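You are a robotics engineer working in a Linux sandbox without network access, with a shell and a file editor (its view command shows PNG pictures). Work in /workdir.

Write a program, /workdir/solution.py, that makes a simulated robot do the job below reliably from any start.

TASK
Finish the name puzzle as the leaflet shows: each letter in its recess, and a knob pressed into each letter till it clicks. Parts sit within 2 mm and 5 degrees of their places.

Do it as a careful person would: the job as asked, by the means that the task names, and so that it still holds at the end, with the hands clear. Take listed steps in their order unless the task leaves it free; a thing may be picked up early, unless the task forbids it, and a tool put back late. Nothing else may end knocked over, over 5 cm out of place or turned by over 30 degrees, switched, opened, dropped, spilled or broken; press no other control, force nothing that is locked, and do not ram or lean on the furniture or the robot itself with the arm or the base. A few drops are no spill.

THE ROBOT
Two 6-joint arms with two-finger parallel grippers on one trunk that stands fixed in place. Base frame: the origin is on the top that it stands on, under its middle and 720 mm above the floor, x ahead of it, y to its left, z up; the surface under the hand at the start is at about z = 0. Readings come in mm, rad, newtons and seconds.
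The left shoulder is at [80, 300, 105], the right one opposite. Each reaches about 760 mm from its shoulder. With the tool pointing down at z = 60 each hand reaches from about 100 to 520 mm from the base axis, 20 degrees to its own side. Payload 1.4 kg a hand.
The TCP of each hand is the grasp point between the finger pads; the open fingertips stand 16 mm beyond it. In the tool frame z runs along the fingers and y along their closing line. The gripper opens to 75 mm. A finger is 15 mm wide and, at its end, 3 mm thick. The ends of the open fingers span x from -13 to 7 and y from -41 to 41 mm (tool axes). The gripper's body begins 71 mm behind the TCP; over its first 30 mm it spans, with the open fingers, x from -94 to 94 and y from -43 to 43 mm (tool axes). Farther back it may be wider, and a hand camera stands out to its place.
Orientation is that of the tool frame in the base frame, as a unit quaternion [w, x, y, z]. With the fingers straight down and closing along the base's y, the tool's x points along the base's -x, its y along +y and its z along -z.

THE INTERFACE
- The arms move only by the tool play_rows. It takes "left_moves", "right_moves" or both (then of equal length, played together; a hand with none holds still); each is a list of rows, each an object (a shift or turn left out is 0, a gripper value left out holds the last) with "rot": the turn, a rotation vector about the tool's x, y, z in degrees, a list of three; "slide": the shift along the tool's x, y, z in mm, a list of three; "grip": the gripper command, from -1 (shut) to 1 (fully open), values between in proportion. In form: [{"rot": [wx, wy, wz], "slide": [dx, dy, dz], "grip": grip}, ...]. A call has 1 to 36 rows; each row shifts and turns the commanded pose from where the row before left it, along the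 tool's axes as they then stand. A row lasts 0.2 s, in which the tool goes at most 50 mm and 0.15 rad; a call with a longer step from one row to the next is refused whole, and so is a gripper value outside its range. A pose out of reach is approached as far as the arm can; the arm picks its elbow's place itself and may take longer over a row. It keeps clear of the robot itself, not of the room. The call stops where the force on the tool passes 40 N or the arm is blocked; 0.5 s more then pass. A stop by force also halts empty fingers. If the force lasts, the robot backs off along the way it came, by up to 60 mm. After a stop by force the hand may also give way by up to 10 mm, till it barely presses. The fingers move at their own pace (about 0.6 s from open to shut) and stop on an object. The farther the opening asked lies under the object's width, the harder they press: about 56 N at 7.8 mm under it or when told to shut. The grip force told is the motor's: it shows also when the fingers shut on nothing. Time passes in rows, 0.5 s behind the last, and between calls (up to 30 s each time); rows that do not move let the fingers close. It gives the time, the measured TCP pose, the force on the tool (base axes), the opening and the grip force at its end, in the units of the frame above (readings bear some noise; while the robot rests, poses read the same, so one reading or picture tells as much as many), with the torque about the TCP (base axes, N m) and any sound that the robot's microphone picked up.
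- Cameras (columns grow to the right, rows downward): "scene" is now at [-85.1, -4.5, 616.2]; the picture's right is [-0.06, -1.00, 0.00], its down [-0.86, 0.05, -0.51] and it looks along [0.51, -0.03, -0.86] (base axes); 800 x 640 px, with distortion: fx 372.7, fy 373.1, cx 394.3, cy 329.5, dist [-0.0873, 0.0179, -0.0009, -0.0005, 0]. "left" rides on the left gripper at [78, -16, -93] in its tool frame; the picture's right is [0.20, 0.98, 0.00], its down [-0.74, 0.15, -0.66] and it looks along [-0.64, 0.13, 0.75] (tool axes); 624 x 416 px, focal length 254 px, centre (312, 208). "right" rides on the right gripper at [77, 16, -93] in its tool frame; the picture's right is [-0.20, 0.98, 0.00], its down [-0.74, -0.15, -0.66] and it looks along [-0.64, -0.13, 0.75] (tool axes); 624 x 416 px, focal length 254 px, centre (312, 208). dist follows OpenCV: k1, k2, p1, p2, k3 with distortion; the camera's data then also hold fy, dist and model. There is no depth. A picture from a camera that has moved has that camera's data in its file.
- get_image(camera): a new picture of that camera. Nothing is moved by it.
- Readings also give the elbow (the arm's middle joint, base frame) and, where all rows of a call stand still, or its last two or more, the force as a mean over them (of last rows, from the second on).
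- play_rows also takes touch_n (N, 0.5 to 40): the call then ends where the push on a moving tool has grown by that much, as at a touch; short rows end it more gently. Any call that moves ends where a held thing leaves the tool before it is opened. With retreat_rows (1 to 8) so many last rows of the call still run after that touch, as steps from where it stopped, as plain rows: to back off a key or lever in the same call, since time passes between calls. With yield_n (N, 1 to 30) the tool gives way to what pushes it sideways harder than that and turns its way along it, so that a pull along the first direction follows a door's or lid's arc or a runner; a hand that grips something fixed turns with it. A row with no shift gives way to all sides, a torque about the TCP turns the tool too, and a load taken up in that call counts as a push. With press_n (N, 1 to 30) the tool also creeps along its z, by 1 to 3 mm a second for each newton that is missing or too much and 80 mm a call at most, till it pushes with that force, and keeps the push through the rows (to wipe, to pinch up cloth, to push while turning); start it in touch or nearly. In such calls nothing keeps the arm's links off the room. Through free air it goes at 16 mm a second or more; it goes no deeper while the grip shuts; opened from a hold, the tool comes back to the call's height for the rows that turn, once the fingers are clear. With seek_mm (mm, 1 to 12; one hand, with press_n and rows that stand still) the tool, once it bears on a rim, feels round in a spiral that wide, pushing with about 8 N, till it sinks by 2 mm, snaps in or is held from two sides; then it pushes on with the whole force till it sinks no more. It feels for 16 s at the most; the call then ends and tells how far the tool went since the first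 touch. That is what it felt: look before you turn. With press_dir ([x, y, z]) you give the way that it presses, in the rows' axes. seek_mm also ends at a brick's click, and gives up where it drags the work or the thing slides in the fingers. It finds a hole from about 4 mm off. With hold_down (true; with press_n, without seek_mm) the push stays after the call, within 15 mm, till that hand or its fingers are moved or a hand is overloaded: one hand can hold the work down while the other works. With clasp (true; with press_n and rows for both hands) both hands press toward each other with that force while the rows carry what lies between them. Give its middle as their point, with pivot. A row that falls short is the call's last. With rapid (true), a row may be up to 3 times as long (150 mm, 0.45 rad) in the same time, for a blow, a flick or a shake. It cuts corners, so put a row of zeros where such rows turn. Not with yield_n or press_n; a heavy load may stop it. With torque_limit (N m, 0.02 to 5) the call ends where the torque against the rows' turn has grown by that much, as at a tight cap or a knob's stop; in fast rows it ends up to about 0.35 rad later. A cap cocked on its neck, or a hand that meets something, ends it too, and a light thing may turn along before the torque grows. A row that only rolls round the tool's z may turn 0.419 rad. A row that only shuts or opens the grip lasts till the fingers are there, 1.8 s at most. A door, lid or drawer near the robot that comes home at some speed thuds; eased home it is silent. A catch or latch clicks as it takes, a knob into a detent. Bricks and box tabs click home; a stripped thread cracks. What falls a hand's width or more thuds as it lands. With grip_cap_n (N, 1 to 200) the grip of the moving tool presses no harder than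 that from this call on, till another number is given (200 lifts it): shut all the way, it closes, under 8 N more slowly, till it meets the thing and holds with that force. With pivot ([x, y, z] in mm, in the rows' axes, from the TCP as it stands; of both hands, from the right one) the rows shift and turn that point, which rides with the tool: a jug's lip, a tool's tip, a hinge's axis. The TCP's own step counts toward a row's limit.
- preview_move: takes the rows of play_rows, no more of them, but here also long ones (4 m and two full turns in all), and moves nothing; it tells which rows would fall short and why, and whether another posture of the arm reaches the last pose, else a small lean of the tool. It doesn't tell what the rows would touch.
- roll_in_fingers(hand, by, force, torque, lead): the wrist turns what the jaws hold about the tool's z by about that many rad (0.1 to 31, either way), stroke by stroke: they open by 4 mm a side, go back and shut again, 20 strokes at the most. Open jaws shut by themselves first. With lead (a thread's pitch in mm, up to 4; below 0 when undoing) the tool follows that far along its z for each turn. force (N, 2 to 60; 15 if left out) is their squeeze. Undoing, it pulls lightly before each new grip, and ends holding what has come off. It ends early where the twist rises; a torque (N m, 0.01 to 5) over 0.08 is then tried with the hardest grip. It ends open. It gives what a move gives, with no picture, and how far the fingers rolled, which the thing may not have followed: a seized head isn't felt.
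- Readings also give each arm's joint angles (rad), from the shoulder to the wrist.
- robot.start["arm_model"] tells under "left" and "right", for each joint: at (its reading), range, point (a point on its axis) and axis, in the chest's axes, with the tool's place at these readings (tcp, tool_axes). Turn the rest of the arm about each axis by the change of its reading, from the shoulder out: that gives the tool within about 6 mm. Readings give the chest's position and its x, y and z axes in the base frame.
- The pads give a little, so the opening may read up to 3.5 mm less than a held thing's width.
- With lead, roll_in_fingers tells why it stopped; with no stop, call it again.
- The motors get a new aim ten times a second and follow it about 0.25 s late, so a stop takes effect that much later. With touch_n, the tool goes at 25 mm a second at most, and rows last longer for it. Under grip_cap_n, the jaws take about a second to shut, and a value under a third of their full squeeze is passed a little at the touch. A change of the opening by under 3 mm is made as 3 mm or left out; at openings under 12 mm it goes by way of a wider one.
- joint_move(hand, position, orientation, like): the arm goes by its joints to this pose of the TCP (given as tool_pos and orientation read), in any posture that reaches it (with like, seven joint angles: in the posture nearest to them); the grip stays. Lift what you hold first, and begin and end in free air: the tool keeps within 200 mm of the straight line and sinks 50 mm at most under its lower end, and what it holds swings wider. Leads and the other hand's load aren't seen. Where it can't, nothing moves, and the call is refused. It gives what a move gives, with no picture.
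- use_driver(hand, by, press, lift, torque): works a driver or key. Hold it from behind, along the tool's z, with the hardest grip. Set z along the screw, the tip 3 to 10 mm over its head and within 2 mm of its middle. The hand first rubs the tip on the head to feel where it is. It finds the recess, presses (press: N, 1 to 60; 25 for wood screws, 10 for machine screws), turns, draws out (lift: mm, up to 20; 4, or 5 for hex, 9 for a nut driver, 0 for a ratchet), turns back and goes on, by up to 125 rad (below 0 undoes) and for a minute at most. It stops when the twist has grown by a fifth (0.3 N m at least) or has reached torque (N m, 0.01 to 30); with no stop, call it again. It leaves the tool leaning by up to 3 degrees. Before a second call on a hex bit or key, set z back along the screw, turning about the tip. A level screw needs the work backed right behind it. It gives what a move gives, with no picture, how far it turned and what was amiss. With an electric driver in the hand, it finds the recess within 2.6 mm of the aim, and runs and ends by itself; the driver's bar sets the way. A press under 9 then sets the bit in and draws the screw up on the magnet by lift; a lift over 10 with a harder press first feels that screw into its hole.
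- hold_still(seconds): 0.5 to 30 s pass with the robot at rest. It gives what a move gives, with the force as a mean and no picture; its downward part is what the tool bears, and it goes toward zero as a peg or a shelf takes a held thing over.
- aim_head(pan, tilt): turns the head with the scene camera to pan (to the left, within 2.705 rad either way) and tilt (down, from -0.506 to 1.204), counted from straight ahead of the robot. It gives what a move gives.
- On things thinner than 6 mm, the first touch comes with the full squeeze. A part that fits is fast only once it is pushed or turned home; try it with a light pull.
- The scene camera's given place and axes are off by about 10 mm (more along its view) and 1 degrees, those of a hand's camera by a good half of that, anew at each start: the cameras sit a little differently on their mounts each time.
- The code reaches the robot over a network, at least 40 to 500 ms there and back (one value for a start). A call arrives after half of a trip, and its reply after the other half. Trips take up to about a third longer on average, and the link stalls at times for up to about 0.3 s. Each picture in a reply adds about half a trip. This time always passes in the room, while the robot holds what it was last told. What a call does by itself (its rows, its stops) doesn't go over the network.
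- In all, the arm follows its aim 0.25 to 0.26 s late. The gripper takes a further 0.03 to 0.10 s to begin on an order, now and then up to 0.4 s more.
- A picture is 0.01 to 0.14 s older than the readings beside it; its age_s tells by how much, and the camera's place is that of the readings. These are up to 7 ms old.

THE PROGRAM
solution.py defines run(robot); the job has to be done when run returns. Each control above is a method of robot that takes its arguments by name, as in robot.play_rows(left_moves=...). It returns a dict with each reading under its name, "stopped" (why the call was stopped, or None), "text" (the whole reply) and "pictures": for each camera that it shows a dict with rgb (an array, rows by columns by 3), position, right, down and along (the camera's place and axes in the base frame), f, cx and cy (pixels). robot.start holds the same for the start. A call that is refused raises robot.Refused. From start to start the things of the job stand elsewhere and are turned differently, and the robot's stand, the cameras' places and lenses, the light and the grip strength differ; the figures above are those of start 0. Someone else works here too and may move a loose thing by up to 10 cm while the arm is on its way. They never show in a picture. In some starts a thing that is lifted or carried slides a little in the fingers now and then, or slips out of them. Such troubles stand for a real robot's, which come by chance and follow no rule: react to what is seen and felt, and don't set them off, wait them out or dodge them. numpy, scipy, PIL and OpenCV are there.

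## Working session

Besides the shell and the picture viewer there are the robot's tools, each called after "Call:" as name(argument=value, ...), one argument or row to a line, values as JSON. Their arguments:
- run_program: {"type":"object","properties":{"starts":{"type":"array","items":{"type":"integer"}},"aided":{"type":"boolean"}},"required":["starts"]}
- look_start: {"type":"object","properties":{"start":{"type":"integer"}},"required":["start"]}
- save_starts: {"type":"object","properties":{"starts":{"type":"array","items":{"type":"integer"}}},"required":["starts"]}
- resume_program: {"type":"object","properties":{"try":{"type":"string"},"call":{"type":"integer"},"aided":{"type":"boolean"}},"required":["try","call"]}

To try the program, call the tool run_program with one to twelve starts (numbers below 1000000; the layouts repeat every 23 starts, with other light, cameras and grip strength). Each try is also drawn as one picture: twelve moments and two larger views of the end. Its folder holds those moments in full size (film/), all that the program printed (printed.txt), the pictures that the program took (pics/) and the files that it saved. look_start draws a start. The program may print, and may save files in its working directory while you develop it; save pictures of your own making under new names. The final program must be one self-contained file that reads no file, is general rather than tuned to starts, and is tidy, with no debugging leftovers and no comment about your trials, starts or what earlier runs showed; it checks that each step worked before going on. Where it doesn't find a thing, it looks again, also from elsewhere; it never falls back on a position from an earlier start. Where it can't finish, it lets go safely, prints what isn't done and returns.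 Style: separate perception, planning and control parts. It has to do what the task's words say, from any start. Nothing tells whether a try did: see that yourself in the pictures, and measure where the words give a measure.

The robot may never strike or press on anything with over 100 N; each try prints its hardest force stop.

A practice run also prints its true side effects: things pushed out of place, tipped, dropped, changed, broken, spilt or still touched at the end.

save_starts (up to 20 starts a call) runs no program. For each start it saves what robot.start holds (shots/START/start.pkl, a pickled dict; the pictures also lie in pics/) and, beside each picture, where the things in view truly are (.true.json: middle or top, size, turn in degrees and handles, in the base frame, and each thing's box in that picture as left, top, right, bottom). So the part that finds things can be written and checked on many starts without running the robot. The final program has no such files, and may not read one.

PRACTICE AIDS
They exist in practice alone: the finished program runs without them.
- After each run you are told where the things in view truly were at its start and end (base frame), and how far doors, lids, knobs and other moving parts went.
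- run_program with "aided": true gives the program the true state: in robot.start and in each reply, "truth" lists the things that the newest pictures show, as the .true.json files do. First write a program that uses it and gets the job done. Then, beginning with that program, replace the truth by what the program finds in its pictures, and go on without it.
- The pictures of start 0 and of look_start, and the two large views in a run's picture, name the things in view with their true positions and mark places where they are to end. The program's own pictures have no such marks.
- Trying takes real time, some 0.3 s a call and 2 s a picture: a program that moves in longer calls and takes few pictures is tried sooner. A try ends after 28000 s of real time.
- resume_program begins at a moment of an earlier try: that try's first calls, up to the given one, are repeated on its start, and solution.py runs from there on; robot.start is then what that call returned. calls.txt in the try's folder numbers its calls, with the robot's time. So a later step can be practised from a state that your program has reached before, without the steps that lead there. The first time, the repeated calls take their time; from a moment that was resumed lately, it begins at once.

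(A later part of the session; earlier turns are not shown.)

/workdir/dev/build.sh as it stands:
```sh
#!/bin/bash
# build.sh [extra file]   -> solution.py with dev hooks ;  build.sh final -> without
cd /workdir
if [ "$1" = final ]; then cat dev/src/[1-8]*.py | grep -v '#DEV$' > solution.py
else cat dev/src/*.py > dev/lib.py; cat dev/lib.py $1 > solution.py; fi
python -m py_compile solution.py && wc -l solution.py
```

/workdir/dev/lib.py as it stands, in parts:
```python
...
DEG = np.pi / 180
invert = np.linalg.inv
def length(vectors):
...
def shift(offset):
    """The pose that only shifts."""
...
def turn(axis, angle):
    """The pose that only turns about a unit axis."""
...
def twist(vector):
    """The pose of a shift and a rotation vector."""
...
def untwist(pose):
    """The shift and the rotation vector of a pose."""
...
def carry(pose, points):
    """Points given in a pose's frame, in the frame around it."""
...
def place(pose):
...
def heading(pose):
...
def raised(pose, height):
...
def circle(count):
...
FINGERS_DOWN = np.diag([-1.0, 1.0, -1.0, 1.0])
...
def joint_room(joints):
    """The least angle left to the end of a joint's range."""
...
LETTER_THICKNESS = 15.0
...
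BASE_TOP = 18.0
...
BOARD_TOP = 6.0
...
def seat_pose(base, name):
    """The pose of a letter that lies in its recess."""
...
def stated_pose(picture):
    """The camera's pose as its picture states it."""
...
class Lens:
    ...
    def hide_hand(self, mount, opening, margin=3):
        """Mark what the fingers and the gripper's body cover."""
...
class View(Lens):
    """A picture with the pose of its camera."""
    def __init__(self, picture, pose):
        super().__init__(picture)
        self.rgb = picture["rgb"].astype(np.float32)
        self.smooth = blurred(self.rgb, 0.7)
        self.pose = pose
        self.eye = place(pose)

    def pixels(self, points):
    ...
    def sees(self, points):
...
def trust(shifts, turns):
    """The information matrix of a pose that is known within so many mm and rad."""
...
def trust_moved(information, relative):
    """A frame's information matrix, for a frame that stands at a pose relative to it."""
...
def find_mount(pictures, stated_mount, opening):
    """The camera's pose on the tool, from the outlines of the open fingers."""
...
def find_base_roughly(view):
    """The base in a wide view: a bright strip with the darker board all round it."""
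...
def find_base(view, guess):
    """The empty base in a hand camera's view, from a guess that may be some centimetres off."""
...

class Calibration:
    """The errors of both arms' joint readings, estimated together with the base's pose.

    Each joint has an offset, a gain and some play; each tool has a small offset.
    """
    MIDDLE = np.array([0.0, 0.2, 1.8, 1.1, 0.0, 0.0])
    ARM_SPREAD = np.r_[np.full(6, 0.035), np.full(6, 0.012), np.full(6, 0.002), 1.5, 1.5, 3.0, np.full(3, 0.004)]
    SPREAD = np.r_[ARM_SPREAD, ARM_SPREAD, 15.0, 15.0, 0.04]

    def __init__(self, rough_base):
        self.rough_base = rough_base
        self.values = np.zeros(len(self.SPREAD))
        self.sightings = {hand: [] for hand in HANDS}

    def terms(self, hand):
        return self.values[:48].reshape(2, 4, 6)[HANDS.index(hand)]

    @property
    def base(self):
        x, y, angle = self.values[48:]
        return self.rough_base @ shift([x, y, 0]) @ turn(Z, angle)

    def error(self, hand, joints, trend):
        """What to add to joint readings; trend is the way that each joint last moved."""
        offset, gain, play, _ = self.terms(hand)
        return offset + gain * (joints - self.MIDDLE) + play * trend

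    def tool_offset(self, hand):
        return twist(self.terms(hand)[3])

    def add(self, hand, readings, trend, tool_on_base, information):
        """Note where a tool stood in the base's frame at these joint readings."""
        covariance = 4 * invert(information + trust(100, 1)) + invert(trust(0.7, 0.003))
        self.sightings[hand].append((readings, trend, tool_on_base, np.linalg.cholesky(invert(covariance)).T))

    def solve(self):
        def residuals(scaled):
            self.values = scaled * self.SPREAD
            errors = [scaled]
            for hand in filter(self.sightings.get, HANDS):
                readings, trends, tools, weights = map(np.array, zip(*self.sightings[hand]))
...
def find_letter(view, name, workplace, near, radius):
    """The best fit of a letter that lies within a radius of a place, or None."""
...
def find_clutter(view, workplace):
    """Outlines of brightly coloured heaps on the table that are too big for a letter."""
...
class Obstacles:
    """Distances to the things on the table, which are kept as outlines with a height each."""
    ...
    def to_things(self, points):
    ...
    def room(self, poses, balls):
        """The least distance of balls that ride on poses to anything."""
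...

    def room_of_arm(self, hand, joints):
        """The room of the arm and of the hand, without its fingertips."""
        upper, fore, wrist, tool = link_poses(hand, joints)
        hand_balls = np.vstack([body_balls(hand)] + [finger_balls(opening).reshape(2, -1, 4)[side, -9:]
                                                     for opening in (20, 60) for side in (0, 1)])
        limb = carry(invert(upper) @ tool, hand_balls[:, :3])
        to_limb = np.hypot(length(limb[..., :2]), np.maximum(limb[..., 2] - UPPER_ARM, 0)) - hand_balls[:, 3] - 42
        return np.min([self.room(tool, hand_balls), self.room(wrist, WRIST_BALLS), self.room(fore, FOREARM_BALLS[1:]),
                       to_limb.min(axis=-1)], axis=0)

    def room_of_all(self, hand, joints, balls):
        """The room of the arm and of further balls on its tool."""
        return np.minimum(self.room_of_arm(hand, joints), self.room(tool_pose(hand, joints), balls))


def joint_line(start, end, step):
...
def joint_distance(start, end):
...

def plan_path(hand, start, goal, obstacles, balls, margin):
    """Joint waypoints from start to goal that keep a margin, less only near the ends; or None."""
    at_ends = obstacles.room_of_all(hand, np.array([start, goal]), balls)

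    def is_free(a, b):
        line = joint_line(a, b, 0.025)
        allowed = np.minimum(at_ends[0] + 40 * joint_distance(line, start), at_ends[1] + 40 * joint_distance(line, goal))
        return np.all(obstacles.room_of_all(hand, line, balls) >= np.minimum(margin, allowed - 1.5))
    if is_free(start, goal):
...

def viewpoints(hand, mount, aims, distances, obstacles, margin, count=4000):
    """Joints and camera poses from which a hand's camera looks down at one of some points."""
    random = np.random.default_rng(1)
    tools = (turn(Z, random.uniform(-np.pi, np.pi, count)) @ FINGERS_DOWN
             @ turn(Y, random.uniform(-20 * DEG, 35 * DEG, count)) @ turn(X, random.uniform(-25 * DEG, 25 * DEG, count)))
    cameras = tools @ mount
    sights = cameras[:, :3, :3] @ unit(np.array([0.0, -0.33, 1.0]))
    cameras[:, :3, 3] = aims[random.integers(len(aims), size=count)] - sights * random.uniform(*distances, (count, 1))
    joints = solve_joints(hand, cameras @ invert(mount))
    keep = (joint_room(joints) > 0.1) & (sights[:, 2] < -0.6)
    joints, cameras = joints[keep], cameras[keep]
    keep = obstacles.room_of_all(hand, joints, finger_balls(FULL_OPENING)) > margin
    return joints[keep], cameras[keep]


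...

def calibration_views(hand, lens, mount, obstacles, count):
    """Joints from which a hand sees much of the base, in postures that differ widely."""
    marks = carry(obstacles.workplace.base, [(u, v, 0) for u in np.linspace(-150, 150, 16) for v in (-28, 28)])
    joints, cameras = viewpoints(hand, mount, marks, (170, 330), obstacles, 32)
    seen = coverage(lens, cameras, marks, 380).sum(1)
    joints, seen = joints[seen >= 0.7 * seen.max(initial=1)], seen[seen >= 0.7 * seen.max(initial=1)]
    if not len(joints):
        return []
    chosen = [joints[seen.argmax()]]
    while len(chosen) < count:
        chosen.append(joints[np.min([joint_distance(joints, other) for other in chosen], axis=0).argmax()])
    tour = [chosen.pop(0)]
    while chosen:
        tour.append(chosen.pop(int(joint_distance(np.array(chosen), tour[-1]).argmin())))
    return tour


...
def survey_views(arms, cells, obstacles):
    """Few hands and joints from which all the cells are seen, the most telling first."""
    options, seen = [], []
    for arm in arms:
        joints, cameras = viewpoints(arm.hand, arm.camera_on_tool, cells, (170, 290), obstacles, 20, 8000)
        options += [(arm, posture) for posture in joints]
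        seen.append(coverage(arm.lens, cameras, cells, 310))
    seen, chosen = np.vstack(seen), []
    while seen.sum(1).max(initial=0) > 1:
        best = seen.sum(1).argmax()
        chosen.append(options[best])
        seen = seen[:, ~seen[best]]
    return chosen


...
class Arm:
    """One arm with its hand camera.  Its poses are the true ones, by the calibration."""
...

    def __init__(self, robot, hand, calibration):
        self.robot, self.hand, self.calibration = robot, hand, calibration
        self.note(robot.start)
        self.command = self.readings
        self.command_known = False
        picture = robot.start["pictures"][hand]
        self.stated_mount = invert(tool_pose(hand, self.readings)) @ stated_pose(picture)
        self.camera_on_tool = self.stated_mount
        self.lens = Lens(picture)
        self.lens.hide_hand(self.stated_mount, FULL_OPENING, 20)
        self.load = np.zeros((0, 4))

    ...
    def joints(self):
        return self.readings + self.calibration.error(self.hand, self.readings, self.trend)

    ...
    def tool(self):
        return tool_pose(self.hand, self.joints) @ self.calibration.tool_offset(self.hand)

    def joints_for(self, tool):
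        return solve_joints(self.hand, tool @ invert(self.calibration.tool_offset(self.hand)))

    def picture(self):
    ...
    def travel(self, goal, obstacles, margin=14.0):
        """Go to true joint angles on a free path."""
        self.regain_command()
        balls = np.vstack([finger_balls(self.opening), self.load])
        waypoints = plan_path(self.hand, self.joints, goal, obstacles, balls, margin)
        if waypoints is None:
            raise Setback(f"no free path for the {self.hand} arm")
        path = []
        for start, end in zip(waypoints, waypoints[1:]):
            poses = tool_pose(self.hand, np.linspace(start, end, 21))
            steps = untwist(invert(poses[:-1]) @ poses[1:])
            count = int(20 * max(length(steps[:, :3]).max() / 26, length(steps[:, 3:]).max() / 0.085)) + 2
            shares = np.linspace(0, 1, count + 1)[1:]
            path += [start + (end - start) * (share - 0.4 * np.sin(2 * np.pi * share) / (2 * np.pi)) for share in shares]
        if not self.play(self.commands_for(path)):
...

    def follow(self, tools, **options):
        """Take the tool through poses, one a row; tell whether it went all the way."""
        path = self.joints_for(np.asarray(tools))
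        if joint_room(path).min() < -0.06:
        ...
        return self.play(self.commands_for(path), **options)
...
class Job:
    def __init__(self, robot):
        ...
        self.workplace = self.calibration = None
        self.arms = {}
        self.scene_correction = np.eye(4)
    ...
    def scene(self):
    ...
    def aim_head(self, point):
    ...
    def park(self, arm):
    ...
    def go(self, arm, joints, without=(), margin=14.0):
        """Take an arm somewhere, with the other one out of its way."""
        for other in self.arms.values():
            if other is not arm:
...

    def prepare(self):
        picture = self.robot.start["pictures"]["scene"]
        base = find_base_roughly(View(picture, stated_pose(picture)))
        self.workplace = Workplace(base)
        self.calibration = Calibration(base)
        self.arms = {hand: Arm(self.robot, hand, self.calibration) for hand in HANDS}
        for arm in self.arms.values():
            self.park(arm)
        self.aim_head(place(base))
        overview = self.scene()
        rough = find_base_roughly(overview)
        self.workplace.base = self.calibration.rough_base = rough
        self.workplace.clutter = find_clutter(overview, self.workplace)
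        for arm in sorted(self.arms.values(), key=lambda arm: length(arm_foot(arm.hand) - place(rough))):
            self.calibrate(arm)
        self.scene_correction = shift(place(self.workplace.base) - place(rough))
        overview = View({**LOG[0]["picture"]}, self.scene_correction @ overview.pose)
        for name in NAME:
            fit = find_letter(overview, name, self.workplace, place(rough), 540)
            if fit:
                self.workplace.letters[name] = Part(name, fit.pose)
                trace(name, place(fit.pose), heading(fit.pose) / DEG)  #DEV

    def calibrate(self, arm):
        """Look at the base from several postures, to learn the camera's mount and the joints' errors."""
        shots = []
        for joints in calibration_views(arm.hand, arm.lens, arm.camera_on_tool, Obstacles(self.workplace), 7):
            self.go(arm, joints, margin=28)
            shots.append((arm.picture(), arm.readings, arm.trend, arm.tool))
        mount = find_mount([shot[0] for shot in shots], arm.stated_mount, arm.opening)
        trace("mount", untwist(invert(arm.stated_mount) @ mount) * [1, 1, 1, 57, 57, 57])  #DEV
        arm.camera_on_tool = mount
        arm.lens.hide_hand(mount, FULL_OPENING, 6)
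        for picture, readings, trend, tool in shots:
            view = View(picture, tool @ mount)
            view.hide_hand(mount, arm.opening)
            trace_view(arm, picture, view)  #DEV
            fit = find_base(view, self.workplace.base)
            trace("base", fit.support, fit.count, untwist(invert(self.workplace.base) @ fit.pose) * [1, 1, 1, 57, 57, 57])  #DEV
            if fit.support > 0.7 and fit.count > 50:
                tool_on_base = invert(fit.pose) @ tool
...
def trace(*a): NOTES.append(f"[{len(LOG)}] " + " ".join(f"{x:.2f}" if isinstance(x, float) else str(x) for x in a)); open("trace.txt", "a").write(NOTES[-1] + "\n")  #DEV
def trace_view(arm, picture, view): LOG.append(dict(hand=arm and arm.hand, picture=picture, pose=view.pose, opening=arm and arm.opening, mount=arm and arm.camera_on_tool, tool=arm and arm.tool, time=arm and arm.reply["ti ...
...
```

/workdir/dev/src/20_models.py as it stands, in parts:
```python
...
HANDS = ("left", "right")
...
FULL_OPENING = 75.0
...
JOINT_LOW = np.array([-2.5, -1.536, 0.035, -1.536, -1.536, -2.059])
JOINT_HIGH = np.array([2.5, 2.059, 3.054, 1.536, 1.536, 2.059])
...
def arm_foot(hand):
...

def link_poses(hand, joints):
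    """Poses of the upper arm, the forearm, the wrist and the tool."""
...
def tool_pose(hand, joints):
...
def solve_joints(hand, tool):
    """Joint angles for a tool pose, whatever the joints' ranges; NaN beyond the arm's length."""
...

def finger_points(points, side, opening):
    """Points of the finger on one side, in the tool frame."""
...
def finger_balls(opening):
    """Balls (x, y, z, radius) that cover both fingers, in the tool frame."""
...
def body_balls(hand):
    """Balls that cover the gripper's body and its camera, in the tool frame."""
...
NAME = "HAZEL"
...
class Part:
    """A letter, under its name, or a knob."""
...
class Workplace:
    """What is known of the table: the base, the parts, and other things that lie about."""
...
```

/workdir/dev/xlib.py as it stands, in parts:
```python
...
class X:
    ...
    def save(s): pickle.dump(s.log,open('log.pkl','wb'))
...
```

View /workdir/dev/m1.png

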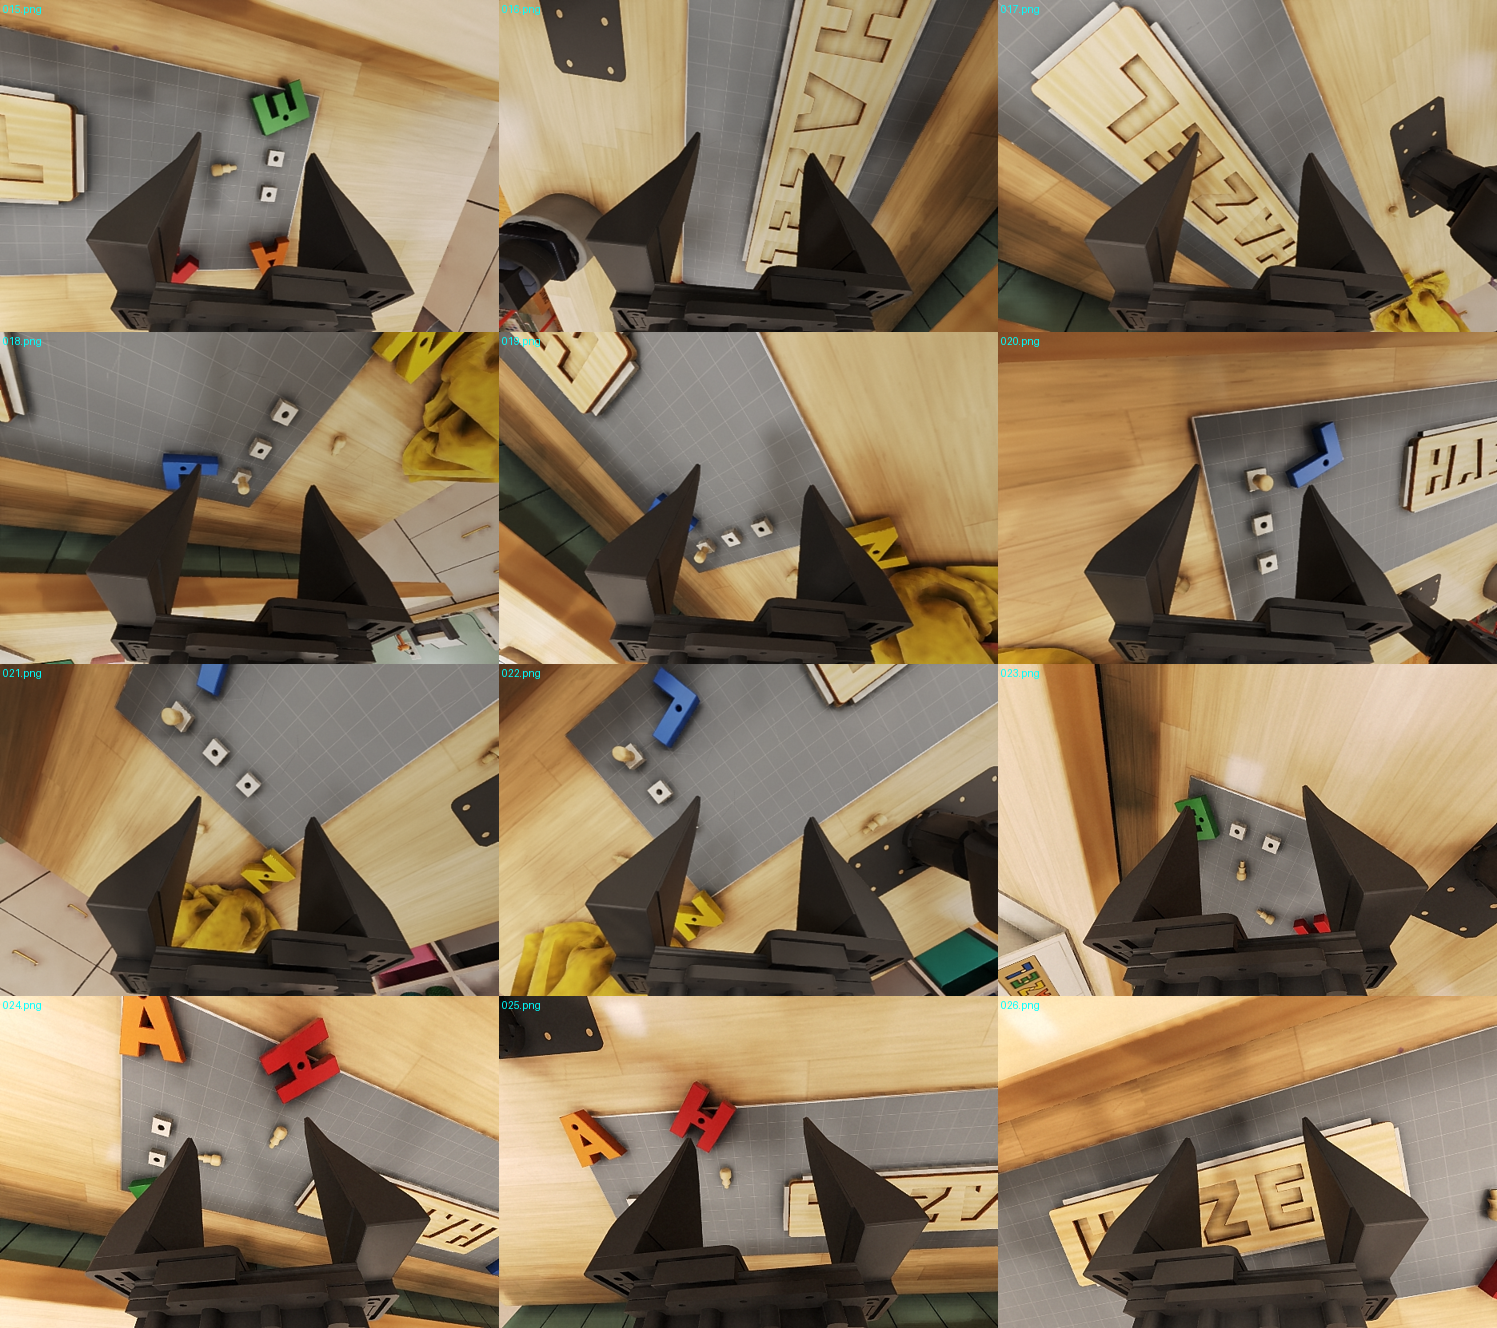

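```bash
cd /workdir/dev/src; python - <<'EOF'
import re
def sub(f,a,b,n=1):
    s=open(f).read(); assert a in s,(f,a); open(f,'w').write(s.replace(a,b) if n==0 else s.replace(a,b,n))
sub('20_models.py','''def finger_points(''','''class Chain:
    """An arm's true kinematics, with the errors of its joint readings.

    Its terms are each joint's offset, gain and play, and the offsets of its foot and its tool.
    """
    MIDDLE = np.array([0.0, 0.2, 1.8, 1.1, 0.0, 0.0])
    USUAL = np.array([np.zeros(6), np.zeros(6), np.array([-3.1, -0.5, 0, -0.2, -0.7, -1.0]) * 1e-3,
                      (2.0, 0, -0.8, 0, -0.014, 0), (-1.1, 0, -1.5, 0, 0, 0)])
    SPREAD = np.array([np.full(6, 0.03), np.full(6, 0.003), np.full(6, 0.0006),
                       (7.0, 7.0, 1.3, 0.006, 0.006, 0.001), (0.6, 0.6, 0.8, 0.003, 0.003, 0.003)])

    def __init__(self, hand):
        self.hand = hand
        self.set_terms(self.USUAL)

    def set_terms(self, terms):
        self.offset, self.gain, self.play = terms[:3]
        self.foot = shift(arm_foot(self.hand)) @ twist(terms[3]) @ shift(-arm_foot(self.hand))
        self.tool_offset = twist(terms[4])

    def error(self, joints, trend):
        """What to add to joint readings; trend is the way that each joint last moved."""
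        return self.offset + self.gain * (joints - self.MIDDLE) + self.play * trend

    def links(self, joints):
        upper, fore, wrist, tool = link_poses(self.hand, joints)
        return [self.foot @ link for link in (upper, fore, wrist, tool @ self.tool_offset)]

    def tool(self, joints):
        return self.foot @ tool_pose(self.hand, joints) @ self.tool_offset

    def joints_for(self, tool):
        return solve_joints(self.hand, invert(self.foot) @ tool @ invert(self.tool_offset))


def finger_points(''')
s=open('30_perception.py').read(); i=s.index('class Calibration:')
s=s[:i]+'''class Calibration:
    """Fits both arms' chains, together with the base's pose, to sightings of the base."""
    SPREAD = np.r_[Chain.SPREAD.ravel(), Chain.SPREAD.ravel(), 15.0, 15.0, 0.04]

    def __init__(self, chains, rough_base):
        self.chains = chains
        self.base = self.rough_base = rough_base
        self.scaled = np.zeros(len(self.SPREAD))
        self.sightings = {chain: [] for chain in chains}

    def add(self, chain, readings, trend, tool_on_base, information):
        """Note where a tool stood in the base's frame at these joint readings."""
        covariance = 2 * invert(information + trust(100, 1)) + invert(trust(0.45, 0.0018))
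        self.sightings[chain].append((readings, trend, tool_on_base, np.linalg.cholesky(invert(covariance)).T))

    def residuals(self, scaled):
        *terms, x, y, angle = scaled * self.SPREAD
        self.base = self.rough_base @ shift([x, y, 0]) @ turn(Z, angle)
        errors = [scaled]
        for chain, own in zip(self.chains, np.reshape(terms, (2, -1, 6))):
            chain.set_terms(Chain.USUAL + own)
            if self.sightings[chain]:
                readings, trends, tools, weights = map(np.array, zip(*self.sightings[chain]))
                model = chain.tool(readings + chain.error(readings, trends))
                errors.append((weights @ untwist(invert(self.base @ tools) @ model)[..., None]).ravel())
        return np.concatenate(errors)

    def solve(self):
        self.scaled = least_squares(self.residuals, self.scaled, loss="soft_l1", f_scale=2.5, ftol=1e-4).x
        self.residuals(self.scaled)


'''
open('30_perception.py','w').write(s)
f='50_planning.py'
sub(f,'''    def room_of_arm(self, hand, joints):''','''    def room_of_arm(self, chain, joints):''')
sub(f,'link_poses(hand, joints)','chain.links(joints)')
sub(f,'[body_balls(hand)]','[body_balls(chain.hand)]')
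sub(f,'''        hand_balls = np.vstack([body_balls(chain.hand)] + [finger_balls(opening).reshape(2, -1, 4)[side, -9:]
                                                     for opening in (20, 60) for side in (0, 1)])''','''        roots = [finger_balls(opening).reshape(2, -1, 4)[side, -6:] for opening in (20, 60) for side in (0, 1)]
        hand_balls = np.vstack([body_balls(chain.hand), *roots])''')
sub(f,'room_of_all(self, hand, joints, balls)','room_of_all(self, chain, joints, balls)')
sub(f,'self.room_of_arm(hand, joints), self.room(tool_pose(hand, joints), balls)','self.room_of_arm(chain, joints), self.room(chain.tool(joints), balls)')
s=open(f).read(); i=s.index('def plan_path'); j=s.index('# ====',i)
s=s[:i]+'''def plan_path(chain, start, goal, obstacles, balls, margin):
    """Joint waypoints from start to goal that keep a margin, less only near the ends; or None."""
    at_ends = obstacles.room_of_all(chain, np.array([start, goal]), balls)
    random = np.random.default_rng(0)

    def advance(a, b):
        """The free part of the line from a to b."""
        line = joint_line(a, b, 0.02)
        allowed = np.minimum(at_ends[0] + 40 * joint_distance(line, start), at_ends[1] + 40 * joint_distance(line, goal))
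        blocked = obstacles.room_of_all(chain, line, balls) < np.minimum(margin, allowed - 1.5)
        return line[:max(1, blocked.argmax() - 3)] if blocked.any() else line

    def is_free(a, b):
        return np.array_equal(advance(a, b)[-1], b)

    def grow(tree, target):
        """Add a branch toward a target to a tree, which is a list of paths from its root."""
        path = min(tree, key=lambda path: joint_distance(path[-1], target))
        line = advance(path[-1], target)
        if len(line) > 1:
            tree.append(path + [line[-1]])
            return tree[-1]
        return None

    def shortened(path):
        for _ in range(60):
            if len(path) > 2:
                first, last = np.sort(random.choice(len(path) - 1, 2, replace=False))
                a, b = (path[k] + random.uniform() * (path[k + 1] - path[k]) for k in (first, last))
                for trial in ([], [a], [b], [a, b]):
                    trial = [path[first], *trial, path[last + 1]]
                    if len(trial) <= last - first + 2 and all(map(is_free, trial, trial[1:])):
                        path = path[:first] + trial + path[last + 2:]
                        break
        return path
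    if is_free(start, goal):
        return [start, goal]
    trees = [[start]], [[goal]]
    for attempt in range(700):
        spread = random.uniform(0.05, 0.25 + attempt / 500) * np.array([0.6, 1, 1, 1, 0.7, 0.5])
        target = start + random.uniform(-0.1, 1.1) * (goal - start) + spread * random.normal(size=6)
        branch = grow(trees[attempt % 2], np.clip(target, JOINT_LOW + 0.08, JOINT_HIGH - 0.08))
        other = branch and grow(trees[1 - attempt % 2], branch[-1])
        if other and np.array_equal(other[-1], branch[-1]):
            path = branch + other[-2::-1]
            return shortened(path[::-1] if attempt % 2 else path)
    return None


'''+s[j:]
s=s.replace('def viewpoints(hand, mount','def viewpoints(chain, mount').replace('solve_joints(hand, cameras @ invert(mount))','chain.joints_for(cameras @ invert(mount))').replace('obstacles.room_of_all(hand, joints, finger','obstacles.room_of_all(chain, joints, finger').replace('def calibration_views(hand, lens','def calibration_views(chain, lens').replace('viewpoints(hand, mount, marks','viewpoints(chain, mount, marks').replace('viewpoints(arm.hand,','viewpoints(arm.chain,')
open(f,'w').write(s)
f='70_control.py'
sub(f,'''    def __init__(self, robot, hand, calibration):
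        self.robot, self.hand, self.calibration = robot, hand, calibration''','''    def __init__(self, robot, hand):
        self.robot, self.hand, self.chain = robot, hand, Chain(hand)''')
sub(f,'self.calibration.error(self.hand, ','self.chain.error(',0)
sub(f,'''        return tool_pose(self.hand, self.joints) @ self.calibration.tool_offset(self.hand)

    def joints_for(self, tool):
        return solve_joints(self.hand, tool @ invert(self.calibration.tool_offset(self.hand)))
''','''        return self.chain.tool(self.joints)
''')
sub(f,'plan_path(self.hand,','plan_path(self.chain,')
sub(f,'self.joints_for(','self.chain.joints_for(')
s=open('80_job.py').read(); i=s.index('    def prepare')
s=s[:i]+'''    def prepare(self):
        picture = self.robot.start["pictures"]["scene"]
        self.workplace = Workplace(find_base_roughly(View(picture, stated_pose(picture))))
        for arm in self.arms:
            self.park(arm)
        self.aim_head(place(self.workplace.base))
        overview = self.scene()
        rough = self.workplace.base = find_base_roughly(overview)
        self.calibration = Calibration([arm.chain for arm in self.arms], rough)
        self.workplace.clutter = find_clutter(overview, self.workplace)
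        for arm in sorted(self.arms, key=lambda arm: length(arm_foot(arm.hand) - place(rough))):
            self.calibrate(arm)
        self.scene_correction = shift(place(self.workplace.base) - place(rough))
        overview.move_to(self.scene_correction @ overview.pose)
        for name in NAME:
            fit = find_letter(overview, name, self.workplace, place(rough), 540)
            if fit:
                self.workplace.letters[name] = Part(name, fit.pose)
                trace(name, place(fit.pose), heading(fit.pose) / DEG)  #DEV

    def calibrate(self, arm):
        """Look at the base from several postures, to learn the camera's mount and the joints' errors."""
        shots = []
        for joints in calibration_views(arm.chain, arm.lens, arm.camera_on_tool, Obstacles(self.workplace), 7):
            self.go(arm, joints, margin=28)
            shots.append((arm.picture(), arm.readings, arm.trend, arm.tool))
        mount = find_mount([shot[0] for shot in shots], arm.stated_mount, arm.opening)
        trace("mount", untwist(invert(arm.stated_mount) @ mount) * [1, 1, 1, 57, 57, 57])  #DEV
        arm.camera_on_tool = mount
        arm.lens.hide_hand(mount, FULL_OPENING, 6)
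        for picture, readings, trend, tool in shots:
            view = View(picture, tool @ mount)
            view.hide_hand(mount, arm.opening)
            trace_view(arm, picture, view)  #DEV
            fit = find_base(view, self.workplace.base)
            trace("base", fit.support, fit.count, untwist(invert(self.workplace.base) @ fit.pose) * [1, 1, 1, 57, 57, 57])  #DEV
            if fit.support > 0.7 and fit.count > 50:
                tool_on_base = invert(fit.pose) @ tool
                self.calibration.add(arm.chain, readings, trend, tool_on_base, trust_moved(fit.information, tool_on_base))
        self.calibration.solve()
        self.workplace.base = self.calibration.base
        trace("calibrated", place(self.workplace.base), heading(self.workplace.base) / DEG, np.std(self.calibration.residuals(self.calibration.scaled)[63:]), self.calibration.scaled[:60].reshape(2,5,6)[HANDS.index(arm.hand)].ravel().round(1))  #DEV


'''
s=s.replace("self.arms = {}","self.arms = [Arm(robot, hand) for hand in HANDS]").replace("self.arms.values()","self.arms")
open('80_job.py','w').write(s)
sub('30_perception.py','''        self.pose = pose
        self.eye = place(pose)
''','''        self.move_to(pose)

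    def move_to(self, pose):
        self.pose, self.eye = pose, place(pose)
''')
EOF
cd /workdir; dev/build.sh; python - <<'EOF'
import sys; sys.path.insert(0,'/workdir/dev')
from lib import *
import glob
for d in sorted(glob.glob('runs/011*')):
    L=pickle.load(open(d+'/sight.pkl','rb')); ch=[Chain(h) for h in HANDS]; C=Calibration(ch,L['base'])
    for c in ch:
        for q,tr,t,W in L['sightings'][c.hand]:
            cov=invert(W.T@W); C.add(c,q,tr,t,invert((cov-invert(trust(0.7,0.003)))/4))
    t0=time.time(); C.solve(); r=C.residuals(C.scaled); print(d,place(C.base),np.std(r[63:]),np.std(r[:63]),time.time()-t0)
    for c in ch:
        q,tr,t,W=map(np.array,zip(*C.sightings[c])); m=c.tool(q+c.error(q,tr))
        # error of the base seen
        e=place(m@invert(t))-place(C.base); print('  ',np.abs(e).mean(0),np.abs(e).max(0))
EOF
```

```text
1213 solution.py
runs/011_start11 [281.91 -50.91  18.  ] 0.6813792285998739 0.7864726959986575 0.5661261081695557
   [0.51 0.49 0.41] [1.02 0.95 0.8 ]
   [0.28 0.37 0.24] [0.75 0.85 0.49]
runs/011_start14 [284.73  53.26  18.  ] 0.526415348032562 0.49590703986295875 0.562401533126831
   [0.24 0.32 0.34] [0.67 0.69 1.04]
   [0.25 0.18 0.3 ] [0.42 0.57 0.77]
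runs/011_start15 [293.81 -57.37  18.  ] 0.5829404128041813 0.5925798292027318 0.5692386627197266
   [0.21 0.23 0.1 ] [0.48 0.46 0.27]
   [0.2  0.51 0.16] [0.38 1.46 0.28]
runs/011_start19 [290.6  -49.98  18.  ] 0.7057132305966066 0.5081496905417198 0.6781027317047119
   [0.38 0.5  0.33] [0.86 0.93 0.94]
   [0.27 0.15 0.35] [0.66 0.39 0.82]
runs/011_start21 [303.84 149.15  18.  ] 0.4708642806178785 0.5418000101024588 0.5147106647491455
   [0.16 0.28 0.3 ] [0.28 0.46 0.78]
   [0.21 0.14 0.23] [0.74 0.28 0.57]
runs/011_start3 [300.96 155.41  18.  ] 0.6507240493193507 0.5415343869965851 0.46466684341430664
   [0.3  0.48 0.42] [0.55 1.24 0.92]
   [0.49 0.3  0.15] [0.7  0.66 0.49]
runs/011_start6 [290.85 149.68  18.  ] 0.48969367264229013 0.5323109712588623 0.5713298320770264
   [0.2  0.34 0.42] [0.35 0.58 1.14]
   [0.16 0.26 0.2 ] [0.33 0.4  0.35]
runs/011_start9 [298.42 153.33  18.  ] 0.5110139126903549 0.5157486364806343 0.583453893661499
   [0.44 0.36 0.33] [0.62 0.66 0.99]
   [0.14 0.16 0.28] [0.24 0.32 0.56]
```

```bash
cd /workdir/dev/src; cat > 55_moves.py <<'EOF'
# ======================================================================================
# Planning: grasps, and moves from one place to another
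# ======================================================================================

# Where a letter can be pinched: middle, direction of the closing line in degrees, width, and a cost.
PINCHES = {
    "H": [(0, 0, 0, 46, 0), (0, 16, 0, 46, 0.5), (0, -16, 0, 46, 0.5), (15.5, 0, 90, 56, 0.7), (-15.5, 0, 90, 56, 0.7)],
    "A": [(-2.2, -20.8, 16.9, 49.8, 0.6), (2.2, -20.8, -16.9, 49.8, 0.6), (0, 2, 0, 38, 0), (0, 17, 0, 28.5, 0.9)],
    "Z": [(0, 0, 90, 56, 0), (12, 0, 90, 56, 0.5), (-12, 0, 90, 56, 0.5), (0, 21, 0, 44, 0.9), (0, -21, 0, 44, 0.9)],
    "E": [(-2, 0, 90, 56, 0), (11, 0, 90, 56, 0.6), (-13, 0, 90, 56, 0.5), (-3, 0, 0, 36, 0.4),
          (0, 21.4, 0, 42, 0.9), (0, -21.4, 0, 42, 0.9)],
    "L": [(-12, 0, 0, 16, 0.3), (-12, 16, 0, 16, 1.0), (-12, 0, 90, 56, 0.2), (0, -20.4, 0, 40, 0.6),
          (10, -20.4, 90, 15.2, 1.1)]}
PINCH_DEPTH = 7.5
HOVER = 30.0


@dataclass(eq=False)
class Grasp:
    """A tool pose in a part's frame; the fingers come and go with a gap on each side."""
    tool: np.ndarray
    width: float
    gap: float
    cost: float


@dataclass
class Move:
    """One arm takes a part and brings it to a pose: its final one, or one for a new grasp."""
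    arm: object
    grasp: Grasp
    goal: np.ndarray
    final: bool
    cost: float


def letter_grasps(name):
    grasps = []
    for (x, y, direction, width, cost), flip, tilt in itertools.product(
            PINCHES[name], (0, np.pi), np.arange(-30, 41, 7.5) * DEG):
        tips = shift([x, y, LETTER_THICKNESS - PINCH_DEPTH + 6 * abs(np.sin(tilt))])
        tool = tips @ turn(Z, (direction - 90) * DEG + flip) @ FINGERS_DOWN @ turn(Y, tilt) @ shift([-1.2, 0, -16])
        grasps += [Grasp(tool, width, gap, cost + 6 * tilt ** 2 + extra) for gap, extra in ((8.0, 0), (4.0, 0.6))]
    return grasps


def posture_costs(chain, tools, openings, obstacles, rise):
    """How awkward tool poses are, when they are reached from a height above; inf where impossible."""
    joints = chain.joints_for(np.array([tools, raised(tools, rise / 2), raised(tools, rise)]))
    slack = joint_room(joints).min(axis=0)
    costs = np.full(len(tools), np.inf)
    for opening in np.unique(openings):
        chosen = (slack > 0.04) & (openings == opening)
        if chosen.any():
            arm_room = obstacles.room_of_arm(chain, joints[:, chosen]).min(axis=0)
            finger_room = obstacles.room(tools[chosen], finger_balls(opening))
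            cost = np.exp(-slack[chosen] / 0.12) + 3 * np.exp(-arm_room / 8) + 2 * np.exp(-finger_room / 2)
            costs[chosen] = np.where((arm_room > 4) & (finger_room > 1), cost, np.inf)
    return costs


def grasp_costs(chain, grasps, pose, obstacles, gap=None, rise=HOVER):
    """The costs of holding a part at a pose with each of some grasps."""
    openings = np.array([grasp.width + 2 * (gap or grasp.gap) for grasp in grasps])
    return posture_costs(chain, pose @ np.array([grasp.tool for grasp in grasps]), openings, obstacles, rise)


def free_spots(obstacles, radius):
    """Places on the board where a part can be laid down, those between the arms first."""
    grid = carry(obstacles.workplace.base, [(u, v, BOARD_TOP - BASE_TOP) for u in np.arange(-380, 381, 20)
                                            for v in np.arange(radius - 136, 30, 10)])
    spots = grid[obstacles.to_things(grid) > radius + 5]
    awkward = np.max([length(spots - arm_foot(hand)) for hand in HANDS], axis=0) - np.minimum(obstacles.to_things(spots), 70)
    chosen = []
    for spot in spots[np.argsort(awkward)]:
        if len(chosen) < 8 and all(length(spot - other) > 38 for other in chosen):
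            chosen.append(spot)
    return chosen


def best_of(grasps, costs, count):
    order = [k for k in np.argsort(costs)[:count] if np.isfinite(costs[k])]
    return [grasps[k] for k in order], costs[order]


def plan_letter(letter, arms, workplace):
    """The next move of a letter: into its recess, or to a spot from where that can be done."""
    obstacles = Obstacles(workplace, [letter])
    grasps = letter_grasps(letter.name)
    own = np.array([grasp.cost for grasp in grasps])
    seats = [seat_pose(workplace.base, letter.name) @ turn(Z, angle) for angle in (0, np.pi)[:1 + (letter.name in "HZ")]]
    picks = {arm: own + grasp_costs(arm.chain, grasps, letter.pose, obstacles) for arm in arms}
    moves, endings = [], []
    for arm, seat in itertools.product(arms, seats):
        setting = own + grasp_costs(arm.chain, grasps, seat, obstacles, gap=3.0)
        moves += [Move(arm, grasp, seat, True, cost) for grasp, cost in zip(grasps, picks[arm] + setting)]
        endings.append((arm, *best_of(grasps, setting, 12)))
    if min(move.cost for move in moves) > 6:
        starts = [(arm, *best_of(grasps, picks[arm], 6)) for arm in arms]
        for spot, angle in itertools.product(free_spots(obstacles, 36), np.arange(0, 360, 45) * DEG):
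            relay = shift(spot) @ turn(Z, angle)
            onward = min([(costs + grasp_costs(arm.chain, options, relay, obstacles)).min()
                          for arm, options, costs in endings if options], default=np.inf)
            for arm, options, costs in starts:
                if options and np.isfinite(onward):
                    costs = costs + grasp_costs(arm.chain, options, relay, obstacles, gap=3.0) + onward + 3
                    moves += [Move(arm, grasp, relay, False, cost) for grasp, cost in zip(options, costs)]
    return sorted((move for move in moves if np.isfinite(move.cost)), key=lambda move: move.cost)


EOF
cd /workdir; dev/build.sh; cat > dev/lay.py <<'EOF'
import sys; sys.path.insert(0,'/workdir/dev')
from lib import *
import json
nm={46:'H',52:'A',44:'Z',42:'E',40:'L'}
def layout(s):
    T={}
    for c in ['scene','left','right']:
        for t in json.load(open(f'/workdir/shots/{s}/pics/000_{c}.true.json'))['things']: T[(t['name'],tuple(t['centre']))]=t
    T=list(T.values()); b=[t for t in T if 'base' in t['name']]; yb=b[0]['centre'][1] if b else 150
    W=Workplace(shift([295,yb,18])@turn(Z,-np.pi/2))
    for t in T:
        if 'letter' in t['name']:
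            n=nm[int(t['size'][0])]; W.letters[n]=Part(n,shift(np.array(t['centre'])-[0,0,7.5])@turn(Z,t['yaw']*DEG))
        if 'knob' in t['name']: W.knobs.append(t)
    W.raw=W.knobs; W.knobs=[]
    W.clutter=[np.array([140,yb+590])+circle(12)*[100,110]]
    return W
class A:
    def __init__(s,h): s.hand=h; s.chain=Chain(h); s.chain.set_terms(0*Chain.USUAL)
arms=[A(h) for h in HANDS]
if __name__=='__main__':
  for s in range(23):
    W=layout(s); o=f'{s}: '; t0=time.time()
    for n in NAME:
        if n not in W.letters: continue
        L=W.letters[n]
        for k in range(3):
            m=plan_letter(L,arms,W)
            if not m: o+=f' {n}:FAIL'; break
            m=m[0]; o+=f' {n}:{m.arm.hand[0]}{m.cost:.1f}/{np.arccos(-m.grasp.tool[2,2])/DEG:.0f}'+('' if m.final else '>'); L.pose=m.goal
            if m.final: break
    print(o,f'{time.time()-t0:.1f}s')
EOF
python dev/lay.py; python -c "
import json
print([t for t in json.load(open('shots/0/pics/000_scene.true.json'))['things'] if 'knob' in t['name']][:2])"
```

```text
1323 solution.py
0:  H:r2.2/8 A:r2.1/15 Z:l0.7/8 E:r0.6/0 L:l6.8/23> L:r1.1/8 1.3s
1:  H:r6.2/30 A:r2.2/8 Z:l2.4/0 E:r0.6/0 L:FAIL 1.7s
2:  H:l1.8/15 A:r4.8/8> A:l1.9/15 Z:l0.5/0 E:FAIL L:FAIL 2.2s
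3:  H:r5.9/15> H:l1.7/15 A:r5.5/8> A:l1.8/15 Z:l2.3/15 E:r0.8/8 L:FAIL 2.2s
4:  H:r1.7/15 A:r2.5/15 Z:l3.1/23 E:r8.6/38> E:r0.5/0 L:l7.2/30 1.7s
5:  H:FAIL A:r2.0/15 Z:l2.8/23 E:r1.2/8 L:l7.8/30> L:r1.1/0 2.0s
6:  H:l2.0/15 A:r5.3/0> A:l1.8/15 Z:l2.8/8 E:FAIL L:l6.9/23> L:l1.0/0 2.3s
7:  H:FAIL Z:l3.1/8 E:r2.7/23 L:FAIL 1.6s
8:  H:r2.1/15 A:l1.9/15 Z:l0.8/0 E:r2.0/8 L:FAIL 1.0s
9:  H:l1.7/15 A:r4.6/0> A:l1.8/15 Z:l0.6/0 E:r7.9/30> E:r0.8/8 L:FAIL 2.3s
10:  H:r3.8/23 A:r2.8/8 Z:l0.8/0 E:r3.7/15 L:l7.1/30> L:r1.1/0 1.2s
11:  H:r6.6/30 A:r2.2/8 Z:l1.2/0 E:r6.0/15> E:r0.5/0 L:FAIL 2.4s
12:  H:l1.7/15 A:l2.6/8 Z:l0.5/0 E:l0.7/0 L:l8.0/30> L:l1.0/0 1.2s
13:  H:FAIL A:r2.1/15 Z:l1.1/8 E:r0.9/0 L:FAIL 1.8s
14:  H:l4.0/23 A:r2.1/15 Z:l3.8/15 E:r0.6/0 L:l5.1/23 0.6s
15:  H:r1.8/15 A:r2.1/8 Z:l2.1/15 E:FAIL L:FAIL 1.5s
16:  H:r1.8/15 A:FAIL Z:l1.6/15 E:r0.5/0 L:FAIL 1.4s
17:  H:FAIL A:r7.1/30> A:r1.9/15 Z:l0.7/8 E:r1.9/15 L:FAIL 2.1s
18:  H:l1.7/15 A:r5.5/30 E:r4.3/15 L:l7.7/30> L:r1.0/0 1.0s
19:  H:r1.8/15 A:r3.8/15 Z:l0.9/8 L:FAIL 0.9s
20:  H:r8.9/30> H:l1.7/15 A:l1.9/15 Z:l0.7/0 E:r0.8/8 L:FAIL 1.5s
21:  H:r5.9/23> H:l1.7/15 A:l2.3/15 Z:l0.6/0 E:r4.0/15 L:l10.3/38> L:r1.5/0 1.8s
22:  H:r2.0/8 A:r5.2/8> A:l1.9/15 Z:l0.8/8 E:r0.5/0 L:l7.2/23> L:r1.2/8 1.9s
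[{'name': 'puzzle knob', 'centre': [377.0, 301.0, 12.0], 'size': [13.0, 13.0, 28.0], 'yaw': 41.0, 'tilt': 83, 'foot_top_z': [3.0, 21.0], 'box': [234, 285, 244, 297]}, {'name': 'puzzle knob', 'centre': [199.0, 86.0, 12.0], 'size': [13.0, 13.0, 28.0], 'yaw': -168.0, 'tilt': 83, 'foot_top_z': [3.0, 21.0], 'box': [336, 357, 350, 371]}]
```

```bash
cd /workdir; cat > dev/s2.py <<'EOF'
import sys; sys.path.insert(0,'/workdir/dev')
from lib import *
from PIL import Image
out=[]
for d in ['011_start6','011_start3','011_start11','011_start14']:
    L=pickle.load(open(f'runs/{d}/log.pkl','rb')); B=L['base']; c=[]
    for i,l in enumerate(L['views'][1:],1):
        v=View(l['picture'],l['pose']); v.hide_hand(l['mount'],l['opening'])
        P=carry(B,[(u,90,122-18) for u in range(-600,600,10)]); n=(v.sees(P)&(carry(invert(v.pose),P)[:,2]>10)).sum(); c.append((n,i,v))
    for n,i,v in sorted(c,key=lambda t:-t[0])[:3]:
        im=v.rgb.astype(np.uint8).copy()
        for vv,z,col in [(90,105,(255,0,0)),(90,140,(0,0,255)),(100,6,(0,255,0))]:
            P=carry(B,[(u,vv,z-18) for u in range(-600,600,4)]); P=P[carry(invert(v.pose),P)[:,2]>10]
            for p in v.pixels(P): cv2.circle(im,tuple(np.clip(p,-999,999).round().astype(int).tolist()),1,col,-1)
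        cv2.putText(im,f'{d} {i} {v.eye.round()}',(5,15),0,.5,(0,255,255)); out.append(im)
Image.fromarray(np.vstack([np.hstack(out[k:k+3]) for k in range(0,12,3)])).save('dev/m1.png')
EOF
python dev/s2.py
```

```text
(no output)
```

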